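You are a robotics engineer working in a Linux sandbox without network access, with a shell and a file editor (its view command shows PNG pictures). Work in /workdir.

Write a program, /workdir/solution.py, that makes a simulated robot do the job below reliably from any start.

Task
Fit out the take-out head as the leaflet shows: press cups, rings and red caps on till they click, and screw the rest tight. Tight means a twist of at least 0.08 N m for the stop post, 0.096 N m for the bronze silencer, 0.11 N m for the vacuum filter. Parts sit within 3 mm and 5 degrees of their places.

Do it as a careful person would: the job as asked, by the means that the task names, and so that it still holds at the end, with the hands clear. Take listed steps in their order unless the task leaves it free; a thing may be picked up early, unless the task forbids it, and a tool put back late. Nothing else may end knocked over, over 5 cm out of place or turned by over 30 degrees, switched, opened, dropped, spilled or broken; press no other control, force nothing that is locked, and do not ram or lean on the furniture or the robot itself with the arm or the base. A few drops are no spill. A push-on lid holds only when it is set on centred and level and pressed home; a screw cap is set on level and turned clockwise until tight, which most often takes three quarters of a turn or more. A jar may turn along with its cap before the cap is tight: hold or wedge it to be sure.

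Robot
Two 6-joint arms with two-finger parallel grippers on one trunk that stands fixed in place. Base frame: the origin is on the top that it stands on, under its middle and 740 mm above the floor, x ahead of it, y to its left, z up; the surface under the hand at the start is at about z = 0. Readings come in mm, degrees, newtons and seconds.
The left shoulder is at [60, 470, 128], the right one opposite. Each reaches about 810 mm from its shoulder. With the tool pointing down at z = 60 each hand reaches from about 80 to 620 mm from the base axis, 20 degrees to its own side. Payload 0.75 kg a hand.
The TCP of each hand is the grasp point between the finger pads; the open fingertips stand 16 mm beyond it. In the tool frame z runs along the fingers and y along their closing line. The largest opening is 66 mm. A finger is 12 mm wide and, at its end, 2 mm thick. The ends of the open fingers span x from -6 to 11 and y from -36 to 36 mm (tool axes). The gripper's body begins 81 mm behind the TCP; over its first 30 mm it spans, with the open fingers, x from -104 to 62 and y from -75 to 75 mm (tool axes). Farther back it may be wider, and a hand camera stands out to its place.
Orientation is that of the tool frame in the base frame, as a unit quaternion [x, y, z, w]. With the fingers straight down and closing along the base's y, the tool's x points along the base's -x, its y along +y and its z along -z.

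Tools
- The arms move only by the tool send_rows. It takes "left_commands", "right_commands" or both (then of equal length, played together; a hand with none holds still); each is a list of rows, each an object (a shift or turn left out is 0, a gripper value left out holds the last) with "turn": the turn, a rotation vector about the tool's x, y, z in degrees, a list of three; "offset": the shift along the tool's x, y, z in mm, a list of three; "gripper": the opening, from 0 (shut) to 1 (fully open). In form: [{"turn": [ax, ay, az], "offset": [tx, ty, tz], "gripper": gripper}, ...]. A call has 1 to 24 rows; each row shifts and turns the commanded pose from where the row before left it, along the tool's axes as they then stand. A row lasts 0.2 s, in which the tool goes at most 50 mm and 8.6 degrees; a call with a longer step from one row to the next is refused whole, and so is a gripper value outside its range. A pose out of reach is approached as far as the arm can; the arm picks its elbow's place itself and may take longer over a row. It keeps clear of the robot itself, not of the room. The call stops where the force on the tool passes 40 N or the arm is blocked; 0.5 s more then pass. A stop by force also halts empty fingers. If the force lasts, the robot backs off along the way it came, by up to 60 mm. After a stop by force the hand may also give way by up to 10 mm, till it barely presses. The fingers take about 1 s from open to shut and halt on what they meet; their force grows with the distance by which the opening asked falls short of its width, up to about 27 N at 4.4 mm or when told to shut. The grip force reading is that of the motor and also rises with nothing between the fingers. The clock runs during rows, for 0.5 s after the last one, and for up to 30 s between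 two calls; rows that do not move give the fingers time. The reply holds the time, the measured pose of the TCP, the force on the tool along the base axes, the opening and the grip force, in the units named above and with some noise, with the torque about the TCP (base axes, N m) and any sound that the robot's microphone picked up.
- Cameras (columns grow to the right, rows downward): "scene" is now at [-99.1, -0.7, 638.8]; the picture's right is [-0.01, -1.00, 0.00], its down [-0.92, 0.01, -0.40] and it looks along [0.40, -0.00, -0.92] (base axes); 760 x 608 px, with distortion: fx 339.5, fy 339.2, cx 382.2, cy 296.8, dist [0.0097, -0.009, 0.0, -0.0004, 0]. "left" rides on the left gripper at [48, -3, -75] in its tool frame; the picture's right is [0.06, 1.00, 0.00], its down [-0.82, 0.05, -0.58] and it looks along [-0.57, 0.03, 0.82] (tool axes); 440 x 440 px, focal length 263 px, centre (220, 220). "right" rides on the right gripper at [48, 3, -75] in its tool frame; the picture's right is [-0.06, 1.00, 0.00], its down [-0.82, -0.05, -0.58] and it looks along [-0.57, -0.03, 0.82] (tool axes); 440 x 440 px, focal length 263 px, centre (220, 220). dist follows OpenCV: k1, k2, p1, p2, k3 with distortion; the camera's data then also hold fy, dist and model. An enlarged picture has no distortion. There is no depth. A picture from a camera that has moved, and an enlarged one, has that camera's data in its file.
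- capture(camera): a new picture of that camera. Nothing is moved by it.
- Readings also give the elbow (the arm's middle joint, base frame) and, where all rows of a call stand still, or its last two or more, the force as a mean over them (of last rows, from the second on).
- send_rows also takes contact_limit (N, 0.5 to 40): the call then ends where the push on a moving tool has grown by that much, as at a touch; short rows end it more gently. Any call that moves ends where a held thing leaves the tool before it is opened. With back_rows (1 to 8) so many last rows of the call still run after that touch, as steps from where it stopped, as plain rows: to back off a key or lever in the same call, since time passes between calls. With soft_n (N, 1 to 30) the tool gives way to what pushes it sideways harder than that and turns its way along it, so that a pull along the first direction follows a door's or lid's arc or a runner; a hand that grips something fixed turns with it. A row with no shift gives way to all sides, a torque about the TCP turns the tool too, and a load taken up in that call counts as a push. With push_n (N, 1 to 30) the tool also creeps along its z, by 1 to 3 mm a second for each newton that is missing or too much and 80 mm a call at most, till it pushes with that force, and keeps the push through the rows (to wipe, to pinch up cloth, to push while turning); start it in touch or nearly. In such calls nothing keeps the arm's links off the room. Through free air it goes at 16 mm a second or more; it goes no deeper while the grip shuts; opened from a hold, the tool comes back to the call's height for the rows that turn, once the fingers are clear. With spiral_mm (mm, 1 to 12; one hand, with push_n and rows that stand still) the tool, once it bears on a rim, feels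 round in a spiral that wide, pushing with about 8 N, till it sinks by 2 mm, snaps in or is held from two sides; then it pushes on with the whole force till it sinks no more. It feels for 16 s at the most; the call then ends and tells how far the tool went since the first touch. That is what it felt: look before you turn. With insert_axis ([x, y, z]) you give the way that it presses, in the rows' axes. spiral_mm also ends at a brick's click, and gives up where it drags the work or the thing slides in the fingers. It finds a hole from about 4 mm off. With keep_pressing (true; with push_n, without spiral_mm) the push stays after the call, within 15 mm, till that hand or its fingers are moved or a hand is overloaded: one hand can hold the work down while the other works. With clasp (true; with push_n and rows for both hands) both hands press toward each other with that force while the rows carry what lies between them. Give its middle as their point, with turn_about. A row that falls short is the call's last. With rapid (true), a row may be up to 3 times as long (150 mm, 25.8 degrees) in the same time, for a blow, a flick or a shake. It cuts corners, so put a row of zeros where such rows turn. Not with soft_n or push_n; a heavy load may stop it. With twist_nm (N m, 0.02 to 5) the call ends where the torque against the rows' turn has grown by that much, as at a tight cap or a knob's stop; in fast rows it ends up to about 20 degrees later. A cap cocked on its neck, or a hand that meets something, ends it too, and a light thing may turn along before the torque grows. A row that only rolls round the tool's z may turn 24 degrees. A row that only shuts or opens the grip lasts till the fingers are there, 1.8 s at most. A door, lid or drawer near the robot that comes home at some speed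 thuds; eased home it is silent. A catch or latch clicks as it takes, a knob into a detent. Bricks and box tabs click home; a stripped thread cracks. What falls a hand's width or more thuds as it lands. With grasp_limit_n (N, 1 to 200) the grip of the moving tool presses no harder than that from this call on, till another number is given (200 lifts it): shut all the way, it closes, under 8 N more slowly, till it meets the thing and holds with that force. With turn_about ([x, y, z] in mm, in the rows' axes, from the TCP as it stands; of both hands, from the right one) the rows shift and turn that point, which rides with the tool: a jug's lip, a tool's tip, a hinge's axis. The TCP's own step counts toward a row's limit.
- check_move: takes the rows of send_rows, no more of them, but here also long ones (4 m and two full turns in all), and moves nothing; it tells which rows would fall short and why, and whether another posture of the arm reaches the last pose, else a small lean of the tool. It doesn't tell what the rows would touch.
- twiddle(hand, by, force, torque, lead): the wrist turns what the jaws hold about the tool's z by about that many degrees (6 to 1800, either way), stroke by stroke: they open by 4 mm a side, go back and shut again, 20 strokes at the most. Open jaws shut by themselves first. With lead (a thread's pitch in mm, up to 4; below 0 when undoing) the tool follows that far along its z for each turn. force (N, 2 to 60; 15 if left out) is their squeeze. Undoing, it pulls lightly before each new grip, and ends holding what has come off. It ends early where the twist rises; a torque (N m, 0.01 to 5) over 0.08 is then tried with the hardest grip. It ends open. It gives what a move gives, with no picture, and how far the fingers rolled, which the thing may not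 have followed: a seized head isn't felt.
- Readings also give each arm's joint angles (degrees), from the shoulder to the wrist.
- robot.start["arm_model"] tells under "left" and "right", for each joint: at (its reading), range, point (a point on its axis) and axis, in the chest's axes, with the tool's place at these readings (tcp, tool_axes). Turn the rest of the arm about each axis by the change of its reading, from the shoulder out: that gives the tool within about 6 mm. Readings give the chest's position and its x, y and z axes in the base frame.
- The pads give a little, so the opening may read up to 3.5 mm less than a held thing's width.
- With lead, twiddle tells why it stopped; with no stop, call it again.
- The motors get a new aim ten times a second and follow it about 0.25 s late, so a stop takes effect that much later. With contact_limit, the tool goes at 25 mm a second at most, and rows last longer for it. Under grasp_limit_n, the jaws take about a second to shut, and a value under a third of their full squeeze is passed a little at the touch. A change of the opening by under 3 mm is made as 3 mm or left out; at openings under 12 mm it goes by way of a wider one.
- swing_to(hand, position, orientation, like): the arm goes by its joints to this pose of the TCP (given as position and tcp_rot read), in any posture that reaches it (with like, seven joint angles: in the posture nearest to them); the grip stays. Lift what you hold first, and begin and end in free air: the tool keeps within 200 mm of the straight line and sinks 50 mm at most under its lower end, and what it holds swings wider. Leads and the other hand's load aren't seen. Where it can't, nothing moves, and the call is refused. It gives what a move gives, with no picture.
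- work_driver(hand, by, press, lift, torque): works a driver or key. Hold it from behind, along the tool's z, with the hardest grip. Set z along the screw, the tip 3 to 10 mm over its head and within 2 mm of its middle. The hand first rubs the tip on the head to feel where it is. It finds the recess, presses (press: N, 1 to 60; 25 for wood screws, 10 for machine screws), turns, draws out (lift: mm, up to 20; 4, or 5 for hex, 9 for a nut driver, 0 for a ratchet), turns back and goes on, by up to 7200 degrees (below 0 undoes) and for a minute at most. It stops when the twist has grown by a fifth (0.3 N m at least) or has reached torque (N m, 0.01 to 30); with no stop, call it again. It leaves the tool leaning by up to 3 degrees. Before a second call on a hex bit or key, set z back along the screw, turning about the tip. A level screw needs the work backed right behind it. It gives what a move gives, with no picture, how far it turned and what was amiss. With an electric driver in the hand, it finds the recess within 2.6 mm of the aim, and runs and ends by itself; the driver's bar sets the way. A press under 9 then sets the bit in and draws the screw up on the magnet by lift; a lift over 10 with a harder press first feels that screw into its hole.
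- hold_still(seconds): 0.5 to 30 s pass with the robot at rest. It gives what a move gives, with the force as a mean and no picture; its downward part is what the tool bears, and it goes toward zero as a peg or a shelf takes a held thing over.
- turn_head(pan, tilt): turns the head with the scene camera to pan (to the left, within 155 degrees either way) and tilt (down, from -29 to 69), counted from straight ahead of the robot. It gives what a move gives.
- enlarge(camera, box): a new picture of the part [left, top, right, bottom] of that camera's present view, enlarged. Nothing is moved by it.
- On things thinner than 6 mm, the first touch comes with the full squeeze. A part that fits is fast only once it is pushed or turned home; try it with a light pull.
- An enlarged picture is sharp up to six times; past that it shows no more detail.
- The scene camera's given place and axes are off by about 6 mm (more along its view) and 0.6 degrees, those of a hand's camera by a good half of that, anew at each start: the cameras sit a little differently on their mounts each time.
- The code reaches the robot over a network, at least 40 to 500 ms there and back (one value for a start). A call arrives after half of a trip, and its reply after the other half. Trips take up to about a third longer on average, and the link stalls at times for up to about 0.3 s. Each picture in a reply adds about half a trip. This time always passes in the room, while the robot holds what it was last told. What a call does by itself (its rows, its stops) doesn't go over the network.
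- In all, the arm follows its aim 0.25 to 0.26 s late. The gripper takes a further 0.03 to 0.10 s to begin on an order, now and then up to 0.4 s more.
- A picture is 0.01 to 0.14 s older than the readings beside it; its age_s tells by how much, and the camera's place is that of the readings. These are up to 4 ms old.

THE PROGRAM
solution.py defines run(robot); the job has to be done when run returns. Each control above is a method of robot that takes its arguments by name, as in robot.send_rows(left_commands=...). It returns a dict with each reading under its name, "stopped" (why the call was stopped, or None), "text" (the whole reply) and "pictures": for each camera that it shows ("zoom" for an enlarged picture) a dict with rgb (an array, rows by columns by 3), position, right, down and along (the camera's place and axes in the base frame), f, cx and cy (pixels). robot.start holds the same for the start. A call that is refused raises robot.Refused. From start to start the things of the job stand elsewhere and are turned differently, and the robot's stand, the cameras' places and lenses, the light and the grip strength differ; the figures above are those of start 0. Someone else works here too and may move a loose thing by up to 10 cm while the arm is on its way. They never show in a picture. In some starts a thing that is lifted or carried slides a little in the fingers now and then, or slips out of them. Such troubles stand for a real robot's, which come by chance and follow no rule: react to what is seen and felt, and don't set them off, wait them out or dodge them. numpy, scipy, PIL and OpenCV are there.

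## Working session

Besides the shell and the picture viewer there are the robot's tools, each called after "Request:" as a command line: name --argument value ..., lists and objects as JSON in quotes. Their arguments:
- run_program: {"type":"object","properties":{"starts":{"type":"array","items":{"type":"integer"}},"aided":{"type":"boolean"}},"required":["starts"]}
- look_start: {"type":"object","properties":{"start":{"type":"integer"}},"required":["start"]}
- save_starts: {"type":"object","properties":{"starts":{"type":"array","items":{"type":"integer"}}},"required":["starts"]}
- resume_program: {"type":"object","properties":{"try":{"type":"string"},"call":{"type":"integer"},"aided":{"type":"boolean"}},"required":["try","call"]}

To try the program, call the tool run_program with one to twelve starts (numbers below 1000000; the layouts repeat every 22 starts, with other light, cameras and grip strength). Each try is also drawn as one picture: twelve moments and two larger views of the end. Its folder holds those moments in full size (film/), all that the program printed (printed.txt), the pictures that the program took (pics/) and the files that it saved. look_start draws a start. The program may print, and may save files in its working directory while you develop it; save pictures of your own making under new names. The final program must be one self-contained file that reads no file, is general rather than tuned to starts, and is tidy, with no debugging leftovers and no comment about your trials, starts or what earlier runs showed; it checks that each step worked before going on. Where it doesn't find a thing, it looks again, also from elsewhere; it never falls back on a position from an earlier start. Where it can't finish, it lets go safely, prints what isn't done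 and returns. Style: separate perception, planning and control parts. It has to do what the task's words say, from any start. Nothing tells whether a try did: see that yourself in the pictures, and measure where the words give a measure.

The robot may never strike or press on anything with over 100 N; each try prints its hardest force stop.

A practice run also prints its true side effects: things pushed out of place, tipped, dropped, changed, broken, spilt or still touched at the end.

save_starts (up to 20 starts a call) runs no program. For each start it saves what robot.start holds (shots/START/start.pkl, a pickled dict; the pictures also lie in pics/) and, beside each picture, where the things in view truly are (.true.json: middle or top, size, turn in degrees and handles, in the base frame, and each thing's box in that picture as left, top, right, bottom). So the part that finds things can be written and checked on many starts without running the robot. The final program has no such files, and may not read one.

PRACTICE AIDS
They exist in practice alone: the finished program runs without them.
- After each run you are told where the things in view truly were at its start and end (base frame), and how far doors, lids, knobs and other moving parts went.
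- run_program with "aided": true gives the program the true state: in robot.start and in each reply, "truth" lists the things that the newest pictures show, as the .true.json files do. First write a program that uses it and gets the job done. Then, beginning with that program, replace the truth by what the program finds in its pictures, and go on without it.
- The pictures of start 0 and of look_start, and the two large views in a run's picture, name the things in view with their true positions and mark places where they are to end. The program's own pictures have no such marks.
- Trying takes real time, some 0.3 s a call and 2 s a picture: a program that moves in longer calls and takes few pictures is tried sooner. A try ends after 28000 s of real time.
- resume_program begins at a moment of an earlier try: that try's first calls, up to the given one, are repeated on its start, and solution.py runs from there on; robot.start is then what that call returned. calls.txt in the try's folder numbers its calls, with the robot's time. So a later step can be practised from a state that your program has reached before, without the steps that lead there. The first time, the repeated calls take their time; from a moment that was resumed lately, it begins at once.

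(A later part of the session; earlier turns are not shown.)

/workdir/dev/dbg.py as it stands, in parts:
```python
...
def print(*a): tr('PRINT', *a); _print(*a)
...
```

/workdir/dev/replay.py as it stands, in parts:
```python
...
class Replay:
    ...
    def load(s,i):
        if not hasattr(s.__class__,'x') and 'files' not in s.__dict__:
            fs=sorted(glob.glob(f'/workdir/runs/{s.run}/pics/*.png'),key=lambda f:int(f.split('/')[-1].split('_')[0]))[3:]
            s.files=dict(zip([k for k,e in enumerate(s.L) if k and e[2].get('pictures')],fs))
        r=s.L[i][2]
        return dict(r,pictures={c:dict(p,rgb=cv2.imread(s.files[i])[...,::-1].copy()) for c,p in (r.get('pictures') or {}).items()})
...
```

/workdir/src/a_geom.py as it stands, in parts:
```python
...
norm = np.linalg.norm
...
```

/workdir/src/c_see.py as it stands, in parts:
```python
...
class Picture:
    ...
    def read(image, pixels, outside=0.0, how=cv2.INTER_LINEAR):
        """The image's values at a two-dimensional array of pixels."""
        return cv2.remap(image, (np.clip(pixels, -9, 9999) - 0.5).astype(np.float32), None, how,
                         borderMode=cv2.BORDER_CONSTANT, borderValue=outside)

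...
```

Request:
run_program --starts '[110,116,117,121,122,125,127,128,129,131,118,112]' --aided false

```text
start 110: the program ran to its end; ended at 1239 s after 758 calls; force stops 0; side effects: none; picture: runs/028_start110/film.png
truly, at the start (base frame, mm): take-out head plate middle [144.0, -1.0, 25.0], turned -98.0 degrees; suction cup middle [362.0, 200.0, 13.0], turned -55.0 degrees; centring ring middle [143.0, -203.0, 18.0], turned -83.0 degrees; suction cup middle [129.0, 252.0, 13.0], turned -112.0 degrees; centring ring middle [127.0, -278.0, 18.0], turned -79.0 degrees; suction cup middle [307.0, 150.0, 13.0], turned -70.0 degrees; centring ring middle [199.0, -272.0, 18.0], turned -96.0 degrees; suction cup middle [230.0, 175.0, 13.0], turned -91.0 degrees; centring ring middle [252.0, -345.0, 18.0], turned -75.0 degrees; blanking cap middle [183.0, 224.0, 10.0], turned -83.0 degrees; stop post middle [49.0, 195.0, 21.0], turned -124.0 degrees; blanking cap middle [265.0, 135.0, 10.0], turned -91.0 degrees; stop post middle [141.0, 174.0, 21.0], turned -116.0 degrees; bronze silencer middle [212.0, -215.0, 19.0], turned -57.0 degrees; vacuum filter middle [207.0, 333.0, 20.0], turned -93.0 degrees; insulating tape middle [580.0, -570.0, 10.0], turned -90.0 degrees
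truly, at the end (base frame, mm): take-out head plate middle [146.0, -1.0, 25.0], turned -98.0 degrees; suction cup middle [132.0, 104.0, 52.0], turned -92.0 degrees; centring ring middle [104.0, -98.0, 50.0], turned -73.0 degrees; suction cup middle [113.0, -31.0, 52.0], turned -121.0 degrees; centring ring middle [113.0, -31.0, 50.0], turned -52.0 degrees; suction cup middle [104.0, -98.0, 52.0], turned -90.0 degrees; centring ring middle [123.0, 36.0, 50.0], turned -67.0 degrees; suction cup middle [123.0, 36.0, 52.0], turned -127.0 degrees; centring ring middle [132.0, 104.0, 50.0], turned -72.0 degrees; blanking cap middle [184.0, 15.0, 42.0], turned -78.0 degrees; stop post middle [198.0, 116.0, 53.0], turned 51.0 degrees; blanking cap middle [178.0, -28.0, 42.0], turned -110.0 degrees; stop post middle [164.0, -129.0, 53.0], turned 58.0 degrees; bronze silencer middle [171.0, -78.0, 51.0], turned 122.0 degrees; vacuum filter middle [191.0, 63.0, 52.0], turned 27.0 degrees; insulating tape middle [580.0, -570.0, 10.0], turned -90.0 degrees
Setback: the suction cup is not between the fingers
The take-out head is fitted out.
cpu 61 s

start 116: the program ran to its end; ended at 1329 s after 744 calls; force stops 0; side effects: none; picture: runs/028_start116/film.png
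truly, at the start (base frame, mm): take-out head plate middle [166.0, -37.0, 25.0], turned -88.0 degrees; suction cup middle [371.0, 324.0, 13.0], turned -110.0 degrees; centring ring middle [141.0, -253.0, 18.0], turned -65.0 degrees; suction cup middle [256.0, 278.0, 13.0], turned -85.0 degrees; centring ring middle [163.0, -351.0, 18.0], turned -115.0 degrees; suction cup middle [136.0, 235.0, 13.0], turned -98.0 degrees; centring ring middle [267.0, -259.0, 18.0], turned -75.0 degrees; suction cup middle [248.0, 136.0, 13.0], turned -109.0 degrees; centring ring middle [332.0, -356.0, 18.0], turned -112.0 degrees; blanking cap middle [48.0, 182.0, 10.0], turned -93.0 degrees; stop post middle [37.0, 230.0, 21.0], turned -86.0 degrees; blanking cap middle [198.0, 130.0, 10.0], turned -90.0 degrees; stop post middle [87.0, 172.0, 21.0], turned -68.0 degrees; bronze silencer middle [-6.0, -287.0, 19.0], turned -118.0 degrees; vacuum filter middle [94.0, 312.0, 20.0], turned -67.0 degrees; leaflet middle [456.0, 40.0, 133.0], turned -98.0 degrees
truly, at the end (base frame, mm): take-out head plate middle [171.0, -38.0, 25.0], turned -89.0 degrees; suction cup middle [140.0, 63.0, 52.0], turned 163.0 degrees; centring ring middle [145.0, -141.0, 50.0], turned -58.0 degrees; suction cup middle [142.0, -5.0, 52.0], turned -120.0 degrees; centring ring middle [142.0, -5.0, 50.0], turned -84.0 degrees; suction cup middle [144.0, -73.0, 52.0], turned -72.0 degrees; centring ring middle [144.0, -73.0, 50.0], turned -41.0 degrees; suction cup middle [145.0, -141.0, 52.0], turned -113.0 degrees; centring ring middle [140.0, 63.0, 50.0], turned -52.0 degrees; blanking cap middle [206.0, -15.0, 42.0], turned -135.0 degrees; stop post middle [204.0, 87.0, 53.0], turned -48.0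 degrees; blanking cap middle [207.0, -59.0, 42.0], turned -71.0 degrees; stop post middle [210.0, -161.0, 53.0], turned 111.0 degrees; bronze silencer middle [209.0, -109.0, 51.0], turned -13.0 degrees; vacuum filter middle [205.0, 33.0, 52.0], turned 89.0 degrees; insulating tape middle [580.0, -570.0, 10.0], turned -90.0 degrees
The take-out head is fitted out.
cpu 61 s

start 117: the program ran to its end; ended at 1398 s after 880 calls; force stops 0; side effects: none; picture: runs/028_start117/film.png
truly, at the start (base frame, mm): take-out head plate middle [179.0, 25.0, 25.0], turned -107.0 degrees; suction cup middle [254.0, 430.0, 13.0], turned -72.0 degrees; centring ring middle [168.0, -178.0, 18.0], turned -91.0 degrees; suction cup middle [357.0, 302.0, 13.0], turned -118.0 degrees; centring ring middle [114.0, -292.0, 18.0], turned -117.0 degrees; suction cup middle [390.0, 223.0, 13.0], turned -57.0 degrees; centring ring middle [241.0, -183.0, 18.0], turned -96.0 degrees; suction cup middle [267.0, 258.0, 13.0], turned -87.0 degrees; centring ring middle [249.0, -301.0, 18.0], turned -103.0 degrees; blanking cap middle [278.0, 216.0, 10.0], turned -119.0 degrees; stop post middle [205.0, 226.0, 21.0], turned -117.0 degrees; blanking cap middle [54.0, 176.0, 10.0], turned -93.0 degrees; stop post middle [88.0, 263.0, 21.0], turned -119.0 degrees; bronze silencer middle [74.0, -199.0, 19.0], turned -56.0 degrees; vacuum filter middle [59.0, 325.0, 20.0], turned -68.0 degrees; leaflet middle [449.0, -55.0, 133.0], turned -106.0 degrees
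truly, at the end (base frame, mm): take-out head plate middle [182.0, 24.0, 25.0], turned -107.0 degrees; suction cup middle [184.0, 130.0, 52.0], turned -130.0 degrees; centring ring middle [126.0, -66.0, 50.0], turned -50.0 degrees; suction cup middle [165.0, 65.0, 52.0], turned -164.0 degrees; centring ring middle [146.0, 0.0, 50.0], turned -113.0 degrees; suction cup middle [146.0, 0.0, 52.0], turned -132.0 degrees; centring ring middle [184.0, 130.0, 50.0], turned 15.0 degrees; suction cup middle [126.0, -66.0, 52.0], turned -124.0 degrees; centring ring middle [165.0, 65.0, 50.0], turned -169.0 degrees; blanking cap middle [210.0, -7.0, 42.0], turned -159.0 degrees; stop post middle [181.0, -105.0, 53.0], turned 40.0 degrees; blanking cap middle [223.0, 35.0, 42.0], turned -72.0 degrees; stop post middle [252.0, 133.0, 53.0], turned -107.0 degrees; bronze silencer middle [196.0, -55.0, 51.0], turned 76.0 degrees; vacuum filter middle [237.0, 81.0, 52.0], turned -44.0 degrees; insulating tape middle [580.0, -470.0, 10.0], turned -90.0 degrees
The take-out head is fitted out.
cpu 56 s

start 121: the program ran to its end; ended at 1229 s after 758 calls; force stops 0; side effects: none; picture: runs/028_start121/film.png
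truly, at the start (base frame, mm): take-out head plate middle [185.0, -31.0, 25.0], turned -92.0 degrees; suction cup middle [310.0, 414.0, 13.0], turned -94.0 degrees; centring ring middle [112.0, -265.0, 18.0], turned -59.0 degrees; suction cup middle [182.0, 339.0, 13.0], turned -115.0 degrees; centring ring middle [124.0, -338.0, 18.0], turned -59.0 degrees; suction cup middle [331.0, 169.0, 13.0], turned -65.0 degrees; centring ring middle [194.0, -227.0, 18.0], turned -59.0 degrees; suction cup middle [207.0, 163.0, 13.0], turned -97.0 degrees; centring ring middle [210.0, -337.0, 18.0], turned -86.0 degrees; blanking cap middle [140.0, 183.0, 10.0], turned -90.0 degrees; stop post middle [2.0, 243.0, 21.0], turned -81.0 degrees; blanking cap middle [150.0, 136.0, 10.0], turned -114.0 degrees; stop post middle [115.0, 255.0, 21.0], turned -64.0 degrees; bronze silencer middle [-10.0, -159.0, 19.0], turned -104.0 degrees; vacuum filter middle [127.0, 340.0, 20.0], turned -76.0 degrees; leaflet middle [478.0, -26.0, 133.0], turned -88.0 degrees
truly, at the end (base frame, mm): take-out head plate middle [191.0, -31.0, 25.0], turned -93.0 degrees; suction cup middle [168.0, 72.0, 52.0], turned -157.0 degrees; centring ring middle [162.0, -64.0, 50.0], turned -59.0 degrees; suction cup middle [165.0, 4.0, 52.0], turned -160.0 degrees; centring ring middle [165.0, 4.0, 50.0], turned -47.0 degrees; suction cup middle [162.0, -64.0, 52.0], turned 46.0 degrees; centring ring middle [158.0, -132.0, 50.0], turned -47.0 degrees; suction cup middle [158.0, -132.0, 52.0], turned 17.0 degrees; centring ring middle [168.0, 72.0, 50.0], turned -107.0 degrees; blanking cap middle [228.0, -11.0, 42.0], turned -102.0 degrees; stop post middle [233.0, 91.0, 53.0], turned 108.0 degrees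; blanking cap middle [226.0, -55.0, 42.0], turned -11.0 degrees; stop post middle [221.0, -157.0, 53.0], turned 103.0 degrees; bronze silencer middle [224.0, -105.0, 51.0], turned 24.0 degrees; vacuum filter middle [231.0, 37.0, 52.0], turned 68.0 degrees; insulating tape middle [580.0, -520.0, 10.0], turned -90.0 degrees
The take-out head is fitted out.
cpu 65 s

start 122: the program ran to its end; ended at 1316 s after 831 calls; force stops 0; side effects: none; picture: runs/028_start122/film.png
truly, at the start (base frame, mm): take-out head plate middle [178.0, -86.0, 25.0], turned -63.0 degrees; suction cup middle [381.0, 304.0, 13.0], turned -55.0 degrees; centring ring middle [91.0, -286.0, 18.0], turned -122.0 degrees; suction cup middle [270.0, 286.0, 13.0], turned -59.0 degrees; centring ring middle [182.0, -283.0, 18.0], turned -89.0 degrees; suction cup middle [300.0, 236.0, 13.0], turned -73.0 degrees; centring ring middle [282.0, -298.0, 18.0], turned -102.0 degrees; suction cup middle [237.0, 99.0, 13.0], turned -120.0 degrees; centring ring middle [193.0, -365.0, 18.0], turned -121.0 degrees; blanking cap middle [256.0, 173.0, 10.0], turned -70.0 degrees; stop post middle [74.0, 186.0, 21.0], turned -69.0 degrees; blanking cap middle [170.0, 199.0, 10.0], turned -95.0 degrees; stop post middle [25.0, 168.0, 21.0], turned -120.0 degrees; bronze silencer middle [21.0, -244.0, 19.0], turned -69.0 degrees; vacuum filter middle [160.0, 282.0, 20.0], turned -87.0 degrees; leaflet middle [472.0, -37.0, 133.0], turned -104.0 degrees
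truly, at the end (base frame, mm): take-out head plate middle [183.0, -85.0, 25.0], turned -64.0 degrees; suction cup middle [114.0, -5.0, 52.0], turned -116.0 degrees; centring ring middle [172.0, -128.0, 50.0], turned -131.0 degrees; suction cup middle [143.0, -67.0, 52.0], turned -69.0 degrees; centring ring middle [202.0, -189.0, 50.0], turned -83.0 degrees; suction cup middle [172.0, -128.0, 52.0], turned -89.0 degrees; centring ring middle [143.0, -67.0, 50.0], turned -89.0 degrees; suction cup middle [202.0, -189.0, 52.0], turned -128.0 degrees; centring ring middle [114.0, -5.0, 50.0], turned -80.0 degrees; blanking cap middle [225.0, -90.0, 42.0], turned -79.0 degrees; stop post middle [269.0, -182.0, 53.0], turned 124.0 degrees; blanking cap middle [206.0, -50.0, 42.0], turned -103.0 degrees; stop post middle [162.0, 42.0, 53.0], turned 70.0 degrees; bronze silencer middle [247.0, -135.0, 51.0], turned 41.0 degrees; vacuum filter middle [185.0, -7.0, 52.0], turned 48.0 degrees; insulating tape middle [580.0, -570.0, 10.0], turned -90.0 degrees
The take-out head is fitted out.
cpu 61 s

start 125: the program ran to its end; ended at 1227 s after 735 calls; force stops 0; side effects: none; picture: runs/028_start125/film.png
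truly, at the start (base frame, mm): take-out head plate middle [152.0, 2.0, 25.0], turned -100.0 degrees; suction cup middle [354.0, 443.0, 13.0], turned -111.0 degrees; centring ring middle [107.0, -192.0, 18.0], turned -99.0 degrees; suction cup middle [126.0, 289.0, 13.0], turned -84.0 degrees; centring ring middle [132.0, -285.0, 18.0], turned -92.0 degrees; suction cup middle [302.0, 261.0, 13.0], turned -94.0 degrees; centring ring middle [246.0, -192.0, 18.0], turned -70.0 degrees; suction cup middle [239.0, 203.0, 13.0], turned -58.0 degrees; centring ring middle [243.0, -258.0, 18.0], turned -63.0 degrees; blanking cap middle [167.0, 348.0, 10.0], turned -72.0 degrees; stop post middle [127.0, 205.0, 21.0], turned -125.0 degrees; blanking cap middle [210.0, 308.0, 10.0], turned -106.0 degrees; stop post middle [53.0, 244.0, 21.0], turned -115.0 degrees; bronze silencer middle [-18.0, -159.0, 19.0], turned -55.0 degrees; vacuum filter middle [66.0, 306.0, 20.0], turned -54.0 degrees; insulating tape middle [580.0, -470.0, 10.0], turned -90.0 degrees
truly, at the end (base frame, mm): take-out head plate middle [156.0, 2.0, 25.0], turned -100.0 degrees; suction cup middle [145.0, 107.0, 52.0], turned 178.0 degrees; centring ring middle [111.0, -94.0, 50.0], turned -96.0 degrees; suction cup middle [122.0, -27.0, 52.0], turned -113.0 degrees; centring ring middle [145.0, 107.0, 50.0], turned -163.0 degrees; suction cup middle [134.0, 40.0, 52.0], turned -73.0 degrees; centring ring middle [122.0, -27.0, 50.0], turned -44.0 degrees; suction cup middle [111.0, -94.0, 52.0], turned -49.0 degrees; centring ring middle [134.0, 40.0, 50.0], turned -29.0 degrees; blanking cap middle [195.0, 18.0, 42.0], turned -96.0 degrees; stop post middle [171.0, -126.0, 53.0], turned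 43.0 degrees; blanking cap middle [187.0, -25.0, 42.0], turned -134.0 degrees; stop post middle [212.0, 119.0, 53.0], turned 60.0 degrees; bronze silencer middle [179.0, -75.0, 51.0], turned 80.0 degrees; vacuum filter middle [203.0, 65.0, 52.0], turned 114.0 degrees; insulating tape middle [580.0, -470.0, 10.0], turned -90.0 degrees
The take-out head is fitted out.
cpu 53 s

start 127: the program ran to its end; ended at 1076 s after 732 calls; force stops 0; side effects: none; picture: runs/028_start127/film.png
truly, at the start (base frame, mm): take-out head plate middle [152.0, 3.0, 25.0], turned -74.0 degrees; suction cup middle [279.0, 392.0, 13.0], turned -77.0 degrees; centring ring middle [79.0, -215.0, 18.0], turned -60.0 degrees; suction cup middle [304.0, 260.0, 13.0], turned -74.0 degrees; centring ring middle [52.0, -320.0, 18.0], turned -92.0 degrees; suction cup middle [133.0, 331.0, 13.0], turned -69.0 degrees; centring ring middle [228.0, -195.0, 18.0], turned -85.0 degrees; suction cup middle [131.0, 214.0, 13.0], turned -75.0 degrees; centring ring middle [200.0, -320.0, 18.0], turned -99.0 degrees; blanking cap middle [71.0, 284.0, 10.0], turned -96.0 degrees; stop post middle [-11.0, 175.0, 21.0], turned -71.0 degrees; blanking cap middle [278.0, 163.0, 10.0], turned -65.0 degrees; stop post middle [33.0, 116.0, 21.0], turned -81.0 degrees; bronze silencer middle [117.0, -275.0, 19.0], turned -71.0 degrees; vacuum filter middle [177.0, 382.0, 20.0], turned -107.0 degrees; leaflet middle [467.0, -25.0, 133.0], turned -107.0 degrees
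truly, at the end (base frame, mm): take-out head plate middle [158.0, 5.0, 25.0], turned -74.0 degrees; suction cup middle [103.0, 95.0, 52.0], turned -141.0 degrees; centring ring middle [140.0, -35.0, 50.0], turned -65.0 degrees; suction cup middle [140.0, -35.0, 52.0], turned -115.0 degrees; centring ring middle [121.0, 30.0, 50.0], turned -101.0 degrees; suction cup middle [121.0, 30.0, 52.0], turned -91.0 degrees; centring ring middle [159.0, -101.0, 50.0], turned -67.0 degrees; suction cup middle [159.0, -101.0, 52.0], turned -52.0 degrees; centring ring middle [103.0, 95.0, 50.0], turned -101.0 degrees; blanking cap middle [186.0, 36.0, 42.0], turned -86.0 degrees; stop post middle [158.0, 134.0, 53.0], turned 108.0 degrees; blanking cap middle [199.0, -6.0, 42.0], turned -86.0 degrees; stop post middle [227.0, -104.0, 53.0], turned 167.0 degrees; bronze silencer middle [212.0, -54.0, 51.0], turned 76.0 degrees; vacuum filter middle [173.0, 82.0, 52.0], turned -144.0 degrees; insulating tape middle [580.0, -520.0, 10.0], turned -90.0 degrees
Setback: the suction cup is not where it was
The take-out head is fitted out.
cpu 54 s

start 128: the program ran to its end; ended at 1139 s after 759 calls; force stops 0; side effects: none; picture: runs/028_start128/film.png
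truly, at the start (base frame, mm): take-out head plate middle [177.0, -12.0, 25.0], turned -82.0 degrees; suction cup middle [358.0, 378.0, 13.0], turned -91.0 degrees; centring ring middle [52.0, -230.0, 18.0], turned -59.0 degrees; suction cup middle [198.0, 321.0, 13.0], turned -57.0 degrees; centring ring middle [115.0, -334.0, 18.0], turned -59.0 degrees; suction cup middle [224.0, 168.0, 13.0], turned -107.0 degrees; centring ring middle [229.0, -251.0, 18.0], turned -98.0 degrees; suction cup middle [175.0, 171.0, 13.0], turned -106.0 degrees; centring ring middle [330.0, -195.0, 18.0], turned -103.0 degrees; blanking cap middle [261.0, 291.0, 10.0], turned -51.0 degrees; stop post middle [66.0, 156.0, 21.0], turned -112.0 degrees; blanking cap middle [224.0, 261.0, 10.0], turned -101.0 degrees; stop post middle [55.0, 212.0, 21.0], turned -80.0 degrees; bronze silencer middle [1.0, -156.0, 19.0], turned -96.0 degrees; vacuum filter middle [84.0, 328.0, 20.0], turned -105.0 degrees; insulating tape middle [580.0, -520.0, 10.0], turned -90.0 degrees
truly, at the end (base frame, mm): take-out head plate middle [180.0, -12.0, 25.0], turned -82.0 degrees; suction cup middle [137.0, 85.0, 52.0], turned 178.0 degrees; centring ring middle [157.0, -49.0, 50.0], turned -79.0 degrees; suction cup middle [147.0, 18.0, 52.0], turned -88.0 degrees; centring ring middle [137.0, 85.0, 50.0], turned -58.0 degrees; suction cup middle [157.0, -49.0, 52.0], turned -124.0 degrees; centring ring middle [166.0, -117.0, 50.0], turned -76.0 degrees; suction cup middle [166.0, -117.0, 52.0], turned 40.0 degrees; centring ring middle [147.0, 18.0, 50.0], turned -38.0 degrees; blanking cap middle [212.0, 15.0, 42.0], turned -98.0 degrees; stop post middle [233.0, -129.0, 53.0], turned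 -136.0 degrees; blanking cap middle [218.0, -28.0, 42.0], turned -121.0 degrees; stop post middle [197.0, 116.0, 53.0], turned 92.0 degrees; bronze silencer middle [226.0, -78.0, 51.0], turned -8.0 degrees; vacuum filter middle [205.0, 63.0, 52.0], turned -96.0 degrees; insulating tape middle [580.0, -520.0, 10.0], turned -90.0 degrees
Setback: the centring ring is not where it was
The take-out head is fitted out.
cpu 53 s

start 129: the program ran to its end; ended at 1332 s after 744 calls; force stops 0; side effects: none; picture: runs/028_start129/film.png
truly, at the start (base frame, mm): take-out head plate middle [185.0, 59.0, 25.0], turned -117.0 degrees; suction cup middle [153.0, 376.0, 13.0], turned -98.0 degrees; centring ring middle [154.0, -182.0, 18.0], turned -102.0 degrees; suction cup middle [283.0, 382.0, 13.0], turned -98.0 degrees; centring ring middle [156.0, -307.0, 18.0], turned -95.0 degrees; suction cup middle [273.0, 333.0, 13.0], turned -85.0 degrees; centring ring middle [268.0, -170.0, 18.0], turned -106.0 degrees; suction cup middle [277.0, 244.0, 13.0], turned -124.0 degrees; centring ring middle [238.0, -254.0, 18.0], turned -113.0 degrees; blanking cap middle [133.0, 277.0, 10.0], turned -56.0 degrees; stop post middle [98.0, 315.0, 21.0], turned -104.0 degrees; blanking cap middle [83.0, 251.0, 10.0], turned -90.0 degrees; stop post middle [9.0, 185.0, 21.0], turned -90.0 degrees; bronze silencer middle [68.0, -185.0, 19.0], turned -114.0 degrees; vacuum filter middle [51.0, 322.0, 20.0], turned -116.0 degrees; insulating tape middle [580.0, -470.0, 10.0], turned -90.0 degrees
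truly, at the end (base frame, mm): take-out head plate middle [188.0, 58.0, 25.0], turned -117.0 degrees; suction cup middle [179.0, 101.0, 52.0], turned -127.0 degrees; centring ring middle [117.0, -20.0, 50.0], turned -91.0 degrees; suction cup middle [209.0, 162.0, 52.0], turned -111.0 degrees; centring ring middle [209.0, 162.0, 50.0], turned -66.0 degrees; suction cup middle [148.0, 41.0, 52.0], turned -95.0 degrees; centring ring middle [148.0, 41.0, 50.0], turned -82.0 degrees; suction cup middle [117.0, -20.0, 52.0], turned -163.0 degrees; centring ring middle [179.0, 101.0, 50.0], turned -60.0 degrees; blanking cap middle [230.0, 62.0, 42.0], turned -70.0 degrees; stop post middle [276.0, 152.0, 53.0], turned 66.0 degrees; blanking cap middle [210.0, 22.0, 42.0], turned -81.0 degrees; stop post middle [164.0, -69.0, 53.0], turned 109.0 degrees; bronze silencer middle [187.0, -22.0, 51.0], turned 31.0 degrees; vacuum filter middle [252.0, 104.0, 52.0], turned -140.0 degrees; insulating tape middle [580.0, -470.0, 10.0], turned -90.0 degrees
Setback: the bronze silencer is not where it was
The take-out head is fitted out.
cpu 51 s

start 131: the program ran to its end; ended at 1223 s after 734 calls; force stops 0; side effects: none; picture: runs/028_start131/film.png
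truly, at the start (base frame, mm): take-out head plate middle [175.0, -51.0, 25.0], turned -93.0 degrees; suction cup middle [334.0, 335.0, 13.0], turned -122.0 degrees; centring ring middle [159.0, -264.0, 18.0], turned -99.0 degrees; suction cup middle [216.0, 308.0, 13.0], turned -87.0 degrees; centring ring middle [166.0, -351.0, 18.0], turned -99.0 degrees; suction cup middle [183.0, 121.0, 13.0], turned -105.0 degrees; centring ring middle [341.0, -271.0, 18.0], turned -75.0 degrees; suction cup middle [150.0, 185.0, 13.0], turned -91.0 degrees; centring ring middle [284.0, -392.0, 18.0], turned -60.0 degrees; blanking cap middle [262.0, 204.0, 10.0], turned -77.0 degrees; stop post middle [145.0, 267.0, 21.0], turned -84.0 degrees; blanking cap middle [98.0, 160.0, 10.0], turned -58.0 degrees; stop post middle [105.0, 197.0, 21.0], turned -90.0 degrees; bronze silencer middle [80.0, -270.0, 19.0], turned -128.0 degrees; vacuum filter middle [47.0, 228.0, 20.0], turned -73.0 degrees; leaflet middle [457.0, 44.0, 133.0], turned -105.0 degrees
truly, at the end (base frame, mm): take-out head plate middle [179.0, -51.0, 25.0], turned -93.0 degrees; suction cup middle [156.0, 52.0, 52.0], turned -175.0 degrees; centring ring middle [147.0, -152.0, 50.0], turned -88.0 degrees; suction cup middle [153.0, -16.0, 52.0], turned -118.0 degrees; centring ring middle [150.0, -84.0, 50.0], turned -71.0 degrees; suction cup middle [147.0, -152.0, 52.0], turned -90.0 degrees; centring ring middle [153.0, -16.0, 50.0], turned -16.0 degrees; suction cup middle [150.0, -84.0, 52.0], turned -112.0 degrees; centring ring middle [156.0, 52.0, 50.0], turned 3.0 degrees; blanking cap middle [216.0, -31.0, 42.0], turned -112.0 degrees; stop post middle [221.0, 71.0, 53.0], turned 65.0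 degrees; blanking cap middle [214.0, -75.0, 42.0], turned -35.0 degrees; stop post middle [209.0, -177.0, 53.0], turned 21.0 degrees; bronze silencer middle [212.0, -125.0, 51.0], turned 3.0 degrees; vacuum filter middle [219.0, 17.0, 52.0], turned 99.0 degrees; insulating tape middle [580.0, -570.0, 10.0], turned -90.0 degrees
The take-out head is fitted out.
cpu 62 s

start 118: the program ran to its end; ended at 1210 s after 783 calls; force stops 0; side effects: none; picture: runs/028_start118/film.png
truly, at the start (base frame, mm): take-out head plate middle [179.0, 61.0, 25.0], turned -99.0 degrees; suction cup middle [213.0, 458.0, 13.0], turned -66.0 degrees; centring ring middle [183.0, -187.0, 18.0], turned -88.0 degrees; suction cup middle [371.0, 302.0, 13.0], turned -89.0 degrees; centring ring middle [184.0, -249.0, 18.0], turned -115.0 degrees; suction cup middle [120.0, 309.0, 13.0], turned -69.0 degrees; centring ring middle [243.0, -153.0, 18.0], turned -82.0 degrees; suction cup middle [292.0, 266.0, 13.0], turned -87.0 degrees; centring ring middle [176.0, -315.0, 18.0], turned -103.0 degrees; blanking cap middle [147.0, 252.0, 10.0], turned -129.0 degrees; stop post middle [30.0, 210.0, 21.0], turned -85.0 degrees; blanking cap middle [192.0, 244.0, 10.0], turned -108.0 degrees; stop post middle [61.0, 155.0, 21.0], turned -104.0 degrees; bronze silencer middle [12.0, -77.0, 19.0], turned -85.0 degrees; vacuum filter middle [71.0, 271.0, 20.0], turned -109.0 degrees; insulating tape middle [580.0, -470.0, 10.0], turned -90.0 degrees
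truly, at the end (base frame, mm): take-out head plate middle [182.0, 58.0, 25.0], turned -99.0 degrees; suction cup middle [171.0, 163.0, 52.0], turned -134.0 degrees; centring ring middle [138.0, -38.0, 50.0], turned -75.0 degrees; suction cup middle [149.0, 29.0, 52.0], turned 98.0 degrees; centring ring middle [160.0, 96.0, 50.0], turned 77.0 degrees; suction cup middle [138.0, -38.0, 52.0], turned -96.0 degrees; centring ring middle [149.0, 29.0, 50.0], turned -61.0 degrees; suction cup middle [160.0, 96.0, 52.0], turned -147.0 degrees; centring ring middle [171.0, 163.0, 50.0], turned 101.0 degrees; blanking cap middle [221.0, 74.0, 42.0], turned -130.0 degrees; stop post middle [238.0, 175.0, 53.0], turned 110.0 degrees; blanking cap middle [214.0, 31.0, 42.0], turned -135.0 degrees; stop post middle [198.0, -70.0, 53.0], turned 179.0 degrees; bronze silencer middle [206.0, -19.0, 51.0], turned -32.0 degrees; vacuum filter middle [229.0, 122.0, 52.0], turned 64.0 degrees; insulating tape middle [580.0, -470.0, 10.0], turned -90.0 degrees
Setback: the suction cup is not where it was
Setback: the stop post is not where it was
The take-out head is fitted out.
cpu 61 s

start 112: the program ran to its end; ended at 1335 s after 758 calls; force stops 0; side effects: none; picture: runs/028_start112/film.png
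truly, at the start (base frame, mm): take-out head plate middle [171.0, 8.0, 25.0], turned -78.0 degrees; suction cup middle [202.0, 422.0, 13.0], turned -80.0 degrees; centring ring middle [126.0, -229.0, 18.0], turned -57.0 degrees; suction cup middle [210.0, 319.0, 13.0], turned -64.0 degrees; centring ring middle [51.0, -339.0, 18.0], turned -58.0 degrees; suction cup middle [220.0, 266.0, 13.0], turned -90.0 degrees; centring ring middle [249.0, -194.0, 18.0], turned -116.0 degrees; suction cup middle [300.0, 90.0, 13.0], turned -115.0 degrees; centring ring middle [244.0, -270.0, 18.0], turned -102.0 degrees; blanking cap middle [135.0, 289.0, 10.0], turned -109.0 degrees; stop post middle [70.0, 197.0, 21.0], turned -116.0 degrees; blanking cap middle [230.0, 187.0, 10.0], turned -123.0 degrees; stop post middle [101.0, 246.0, 21.0], turned -97.0 degrees; bronze silencer middle [62.0, -264.0, 19.0], turned -96.0 degrees; vacuum filter middle [75.0, 319.0, 20.0], turned -96.0 degrees; insulating tape middle [580.0, -520.0, 10.0], turned -90.0 degrees
truly, at the end (base frame, mm): take-out head plate middle [175.0, 8.0, 25.0], turned -79.0 degrees; suction cup middle [128.0, 103.0, 52.0], turned -142.0 degrees; centring ring middle [155.0, -31.0, 50.0], turned -55.0 degrees; suction cup middle [141.0, 36.0, 52.0], turned -98.0 degrees; centring ring middle [128.0, 103.0, 50.0], turned -91.0 degrees; suction cup middle [155.0, -31.0, 52.0], turned -118.0 degrees; centring ring middle [168.0, -97.0, 50.0], turned -98.0 degrees; suction cup middle [168.0, -97.0, 52.0], turned -109.0 degrees; centring ring middle [141.0, 36.0, 50.0], turned -69.0 degrees; blanking cap middle [206.0, 37.0, 42.0], turned -85.0 degrees; stop post middle [235.0, -106.0, 53.0], turned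 -90.0 degrees; blanking cap middle [215.0, -6.0, 42.0], turned -139.0 degrees; stop post middle [187.0, 137.0, 53.0], turned 68.0 degrees; bronze silencer middle [225.0, -55.0, 51.0], turned 36.0 degrees; vacuum filter middle [197.0, 84.0, 52.0], turned 64.0 degrees; insulating tape middle [580.0, -520.0, 10.0], turned -90.0 degrees
The take-out head is fitted out.
cpu 49 s
```

```bash
cd /workdir; cat > dev/e4.py <<'E'
# e4.py PREFIX: per run snaps, final twists, gaps, odd sounds
import glob,re,sys
for f in sorted(sum([glob.glob(f'runs/{p}*/trace.txt') for p in sys.argv[1:]],[])):
    T=open(f).read(); S=re.split(r'#\d+ fit =========== ',T)[1:]; snaps=0; tw=[]; gaps=[]; free=[]
    for s in S:
        k=s.split()[1]; snaps+=len(re.findall('heard: [^\]]*snap',s))>0
        g=re.findall(r'sight_fitted gap ([-\d.]+)',s)
        if g: gaps.append(float(g[-1]))
        r=re.findall(r'roll (-?\d+) roll -?\d+ tz ([-\d.]+)',s)
        if r: tw.append('%s %s'%(k[:4],'/'.join(t for a,t in r if a=='5')))
    print(f.split('/')[1][9:],'snaps',snaps,'gap %.1f..%.1f'%(min(gaps),max(gaps)),'|',' | '.join(tw),'|',set(re.findall(r'heard: ([^\']*)',T))-{'snap'},'again',len(re.findall('_again $',T,re.M)),'down',len(re.findall(r'^#\d+ set_down',T,re.M)))
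E
python3 dev/e4.py 028
```

```text
110 snaps 10 gap -0.3..0.6 | sile 0.24 | filt 0.23/0.22/0.39 | post 0.27 | post 0.14/0.18/0.23 | set() again 0 down 3
112 snaps 10 gap -0.6..0.7 | sile 0.23/0.25 | filt 0.14/0.19/0.21/0.58 | post 0.17/0.15/0.15/0.16/0.28 | post 0.14/0.20/0.23 | set() again 1 down 3
116 snaps 10 gap -0.4..0.7 | sile 0.28 | filt 0.20/0.20/0.23/0.55 | post 0.26 | post 0.21 | set() again 1 down 4
117 snaps 10 gap -0.3..1.1 | sile 0.27 | filt 0.23/0.20/0.32 | post 0.16/0.18/0.24 | post 0.21 | set() again 2 down 5
118 snaps 10 gap -0.2..0.8 | sile 0.26 | filt 0.24/0.50 | post 0.08/0.16/0.19/0.11/0.21 | post 0.16/0.23 | set() again 0 down 4
121 snaps 10 gap -0.5..0.8 | sile 0.27 | filt 0.20/0.21/0.44 | post 0.15/0.20/0.10/0.23 | post 0.16/0.13/0.22 | set() again 0 down 5
122 snaps 10 gap -0.5..0.7 | sile 0.21/0.26 | filt 0.18/0.20/0.22/0.34 | post 0.10/0.12/0.12/0.15/0.26 | post 0.20/0.27 | set() again 0 down 5
125 snaps 10 gap -0.3..0.5 | sile 0.29 | filt 0.21/0.27 | post 0.15/0.14/0.17/0.25 | post 0.09/0.39 | set() again 0 down 3
127 snaps 10 gap -0.5..0.8 | sile 0.14/0.22/0.20/0.24 | filt 0.18/0.23/0.22/0.21/0.39 | post 0.22 | post 0.13/0.21 | set() again 1 down 3
128 snaps 10 gap -0.6..0.5 | sile 0.25 | filt 0.25/0.24/0.25/0.49 | post 0.17/0.09/0.12/0.36 | post 0.19/0.16/0.15/0.20/0.27 | set() again 1 down 3
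129 snaps 10 gap -1.1..0.4 | sile 0.23/0.28 | filt 0.19/0.15/0.27 | post 0.20/0.24 | post 0.17/0.20/0.25 | set() again 1 down 3
131 snaps 10 gap -0.4..0.8 | sile 0.22/0.23/0.22/0.28 | filt 0.15/0.25/0.24/0.46 | post 0.17/0.17/0.26 | post 0.14/0.25 | set() again 0 down 4/workdir/dev/e4.py:6: SyntaxWarning: invalid escape sequence '\]'
  k=s.split()[1]; snaps+=len(re.findall('heard: [^\]]*snap',s))>0
```

View /workdir/runs/028_start110/film.png

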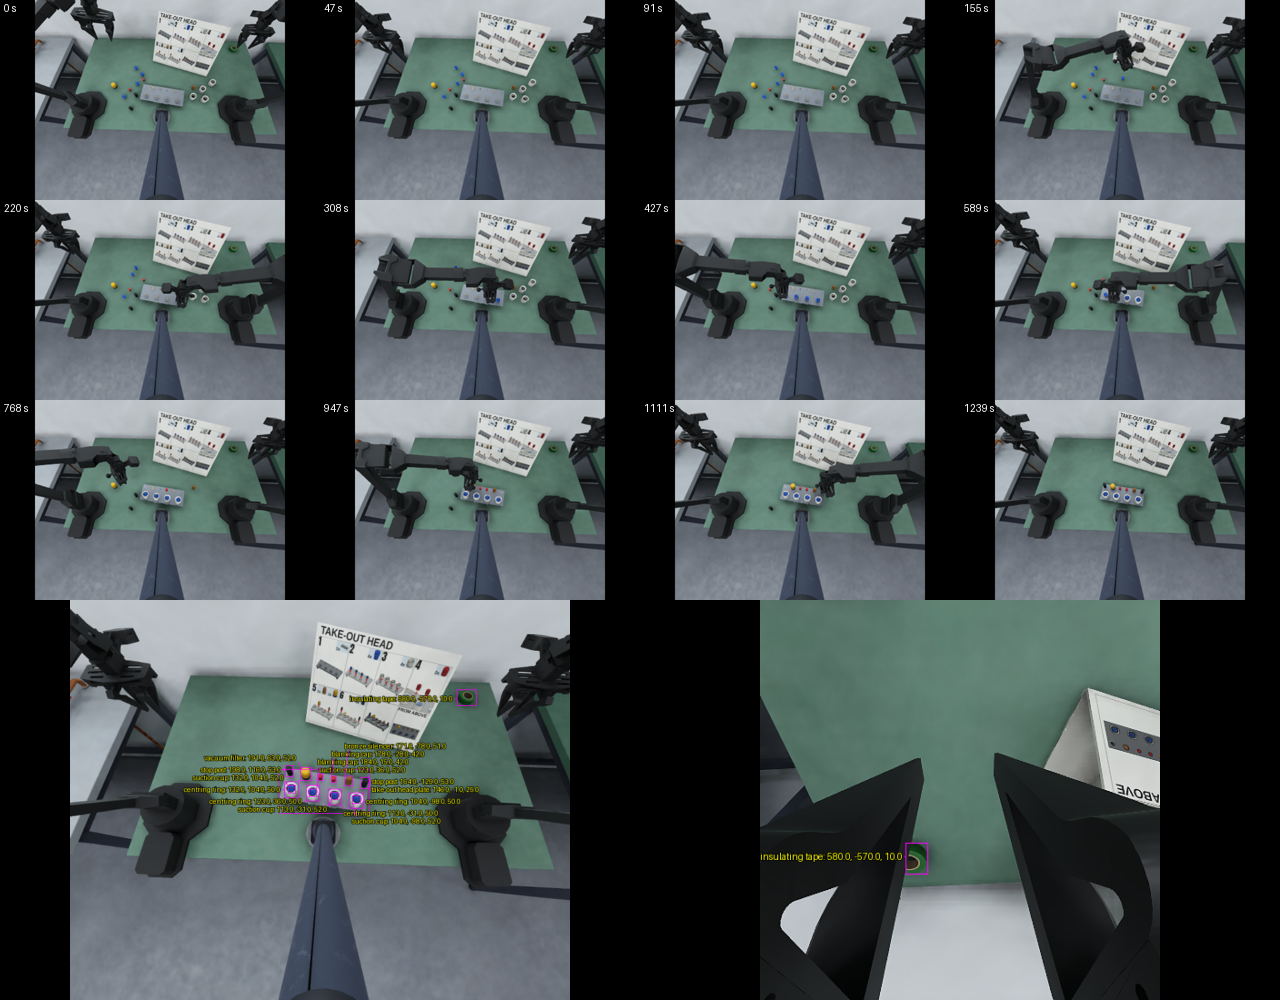

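```bash
cd /workdir; cat > dev/e5.py <<'E'
# e5.py RUN...: torque against true yaw while tightening
import pickle,sys,numpy as np
for run in sys.argv[1:]:
    L=pickle.load(open(f'runs/{run}/log.pkl','rb')); line=''; prev=None
    for i,(n,kw,r) in enumerate(L):
        if n!='send_rows': continue
        s='left' if 'left_commands' in kw else 'right'; c=kw[s+'_commands']
        T=[t for t in r.get('truth',[]) if t['name'].split()[-1] in('post','filter','silencer')]
        if not T: continue
        t=min(T,key=lambda t:np.linalg.norm(np.array(t['centre'])-r[s+'_position'])); j=r[s+'_joint angles'][6]
        if list(c[0])==['turn'] and c[0]['turn'][2]>0 and prev:
            w=lambda a:(a+180)%360-180
            line+=' [%s%d: j%+.0f y%+.0f T%.2f]'%('*' if r['stopped'] else '',c[0]['turn'][2]*len(c),j-prev[0],(-(t['yaw']-prev[1])+20)%360-20,r[s+'_ft_torque'][2]); name=t['name']
        elif line and n=='send_rows' and 'offset' in c[0] and len(c)>3: print(run[4:],name.split()[-1][:4],line); line=''
        prev=j,t['yaw']
E
python3 dev/e5.py 023_start1 023_start2 023_start3 023_start4 023_start5 023_start9 | sort -k2,2
```

```text
start1 filt  [299: j-299 y+299 T0.05] [300: j-299 y+300 T0.07] [299: j-299 y+300 T0.05] [*299: j-176 y+176 T-0.10] [5: j-3 y+3 T0.15] [5: j-5 y+6 T0.16] [5: j-4 y+2 T0.42]
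start2 filt  [299: j-299 y+300 T0.01] [300: j-299 y+299 T0.07] [299: j-299 y+299 T0.06] [*300: j-175 y+175 T-0.19] [5: j-3 y+2 T0.21] [5: j-5 y+5 T0.20] [5: j-4 y+1 T0.57]
start3 filt  [299: j-299 y+299 T0.02] [300: j-300 y+299 T0.03] [300: j-299 y+299 T0.02] [*300: j-190 y+169 T-0.16] [5: j-2 y+3 T0.22] [5: j-5 y+5 T0.19] [5: j-5 y+4 T0.20] [5: j-4 y+3 T0.35]
start4 filt  [299: j-298 y+298 T0.04] [300: j-299 y+299 T0.10] [299: j-299 y+299 T0.10] [*300: j-188 y+171 T-0.13] [5: j-3 y+3 T0.18] [5: j-5 y+5 T0.30]
start5 filt  [299: j-299 y+299 T-0.03] [300: j-299 y+300 T0.07] [299: j-299 y+298 T0.05] [*299: j-189 y+165 T-0.10] [5: j-3 y+2 T0.11] [5: j-5 y+5 T0.17] [5: j-5 y+5 T0.22] [5: j-5 y+5 T0.27]
start9 filt  [299: j-299 y+299 T0.05] [299: j-299 y+299 T0.06] [299: j-299 y+299 T0.04] [*299: j-192 y+174 T-0.15] [5: j-3 y+3 T0.12] [5: j-5 y+5 T0.19] [5: j-5 y+5 T0.31]
start1 post  [299: j+299 y+299 T0.04] [299: j+299 y+299 T0.03] [299: j+299 y+299 T0.00] [*299: j+194 y+180 T-0.19] [5: j+2 y+2 T0.24]
start1 post  [299: j-299 y+300 T-0.02] [300: j-299 y+299 T0.10] [299: j-299 y+299 T0.03] [*299: j-193 y+166 T-0.06] [5: j-2 y+3 T0.17] [5: j-5 y+4 T0.19] [5: j-5 y+5 T0.19] [5: j-5 y+5 T0.19] [5: j-5 y+3 T0.38]
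start2 post  [299: j-299 y+297 T0.02] [300: j-299 y+300 T0.00] [299: j-299 y+299 T0.00] [*299: j-207 y+179 T-0.17] [5: j-3 y+4 T0.24]
start2 post  [300: j+300 y+300 T0.04] [299: j+299 y+299 T0.00] [299: j+299 y+299 T-0.02] [*299: j+175 y+175 T-0.13] [5: j+3 y+3 T0.12] [5: j+5 y+5 T0.21]
start3 post  [299: j-299 y+299 T0.08] [300: j-299 y+299 T0.04] [299: j-299 y+299 T0.00] [*300: j-190 y+184 T-0.17] [5: j-3 y+3 T0.24]
start3 post  [300: j+300 y+299 T0.08] [299: j+299 y+298 T0.04] [299: j+299 y+299 T0.00] [*299: j+192 y+176 T-0.18] [5: j+3 y+4 T0.22]
start4 post  [299: j-298 y+298 T-0.09] [299: j-299 y+299 T0.03] [299: j-299 y+299 T0.03] [*300: j-194 y+176 T-0.13] [5: j-4 y+3 T0.09] [5: j-4 y+5 T0.17] [5: j-5 y+5 T0.15] [5: j-4 y+1 T0.25]
start4 post  [300: j+300 y+300 T0.06] [299: j+299 y+299 T0.01] [299: j+299 y+299 T-0.02] [*299: j+174 y+174 T-0.23] [5: j+3 y+3 T0.19] [5: j+5 y+4 T0.18] [5: j+4 y+2 T0.32]
start5 post  [299: j-299 y+299 T0.02] [300: j-299 y+299 T-0.04] [300: j-299 y+300 T0.06] [*299: j-194 y+167 T-0.04] [5: j-3 y+3 T0.16] [5: j-5 y+5 T0.24]
start5 post  [300: j+300 y+300 T-0.05] [300: j+299 y+300 T0.02] [299: j+299 y+298 T0.07] [*299: j+229 y+226 T-0.17] [5: j+3 y+3 T0.18] [5: j+5 y+3 T0.15] [5: j+5 y+0 T0.13] [5: j+5 y+0 T0.23]
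start9 post  [299: j-299 y+299 T-0.03] [299: j-299 y+298 T0.01] [300: j-299 y+298 T0.01] [*299: j-192 y+177 T-0.06] [5: j-4 y+3 T0.16] [5: j-5 y+5 T0.24]
start9 post  [300: j+300 y+301 T0.12] [299: j+299 y+299 T0.00] [300: j+300 y+299 T-0.05] [*300: j+188 y+177 T-0.25] [5: j+3 y+2 T0.12] [5: j+5 y+3 T0.20] [5: j+4 y+0 T0.28]
start1 sile  [300: j+300 y+299 T0.04] [299: j+299 y+299 T0.00] [299: j+299 y+299 T0.04] [*299: j+200 y+181 T-0.25] [5: j+3 y+0 T0.27]
start2 sile  [300: j+300 y+300 T-0.02] [300: j+300 y+300 T0.01] [299: j+299 y+298 T0.03] [*299: j+176 y+181 T-0.23] [5: j+3 y+0 T0.23] [5: j+5 y+0 T0.26]
start3 sile  [300: j+300 y+300 T-0.01] [299: j+298 y+299 T-0.03] [300: j+299 y+299 T-0.04] [*299: j+192 y+182 T-0.14] [5: j+4 y+0 T0.20] [5: j+5 y+0 T0.29]
start4 sile  [299: j+300 y+299 T-0.02] [299: j+298 y+298 T0.11] [299: j+299 y+299 T-0.02] [*299: j+187 y+181 T-0.22] [5: j+3 y+2 T0.31]
start5 sile  [300: j+299 y+301 T0.10] [300: j+299 y+298 T0.03] [299: j+299 y+298 T0.00] [*299: j+200 y+183 T-0.18] [5: j+3 y+0 T0.33]
start9 sile  [300: j+300 y+299 T0.03] [299: j+299 y+299 T0.00] [299: j+299 y+299 T-0.01] [*300: j+185 y+172 T-0.18] [5: j+4 y+0 T0.13] [5: j+5 y+2 T0.22] [5: j+5 y+4 T0.13] [5: j+5 y+4 T0.18] [5: j+5 y+2 T0.32]
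```

```bash
cd /workdir; grep -E "=====|roll [0-9]+ roll" runs/023_start5/trace.txt | tail -32 | cut -c1-90 | grep -E -B1 "=====|roll 5 " | head -30; cat > solution.py <<'E'
import numpy as np
def run(robot):
    r=robot.start; s=min(('left','right'),key=lambda s:r[s+'_position'][2])
    def part(r):
        T=[t for t in r.get('truth',[]) if t['name'].split()[-1] in('post','filter','silencer')]
        return min(T,key=lambda t:np.linalg.norm(np.array(t['centre'])-r[s+'_position']))
    def go(a,n=1,still=6):
        return robot.send_rows(**{s+'_commands':[{'turn':[0,0,a]}]*n+[{}]*still})
    y0=part(r)['yaw']; j0=r[s+'_joint angles'][6]; print(part(r))
    def show(r):
        h=[l for l in r['text'].split('\n') if l.startswith('heard')]
        ts=[robot.hold_still(seconds=1)[s+'_ft_torque'][2] for _ in range(3)]
        return '%.0f/%.0f:%.2f,%.2f%s'%(abs(r[s+'_joint angles'][6]-j0),(y0-part(r)['yaw'])%360,r[s+'_ft_torque'][2],np.mean(ts),h or '')
    out=[show(go(20,6))]
    for k in range(8): out.append(show(go(4)))
    for k in range(22): out.append(show(go(2)))
    for k in range(8): out.append(show(go(5)))
    print(' '.join(out)); out=[]
    for k in range(16): out.append(show(go(-3)))
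    print('back',' '.join(out)); print(r['text'][:900])
E
```

```text
#476 fit =========== blanking cap (36, 22) t=678
#509 fit =========== bronze silencer (36, -72) t=717
--
   #548 roll 300 roll -51 tz -0.18 z 59.9 w 19.5
   #549 roll 5 roll -54 tz 0.33 z 59.9 w 19.4
#554 fit =========== vacuum filter (36, 70) t=802
--
   #601 roll 300 roll -39 tz -0.10 z 62.2 w 27.5
   #602 roll 5 roll -41 tz 0.11 z 62.2 w 27.5
   #603 roll 5 roll -46 tz 0.17 z 62.2 w 27.5
   #604 roll 5 roll -51 tz 0.22 z 62.1 w 27.5
   #605 roll 5 roll -56 tz 0.27 z 62.1 w 27.4
#610 fit =========== stop post (36, -124) t=901
--
   #674 roll 300 roll -80 tz -0.17 z 61.1 w 17.4
   #675 roll 5 roll -83 tz 0.18 z 61.1 w 17.4
   #676 roll 5 roll -88 tz 0.15 z 61.1 w 17.4
   #677 roll 5 roll -93 tz 0.13 z 61.1 w 17.6
   #678 roll 5 roll -97 tz 0.23 z 61.1 w 17.4
#683 fit =========== stop post (36, 124) t=1029
--
   #724 roll 300 roll -44 tz -0.04 z 59.8 w 17.4
   #725 roll 5 roll -47 tz 0.16 z 59.8 w 17.4
   #726 roll 5 roll -52 tz 0.24 z 59.9 w 17.4
```

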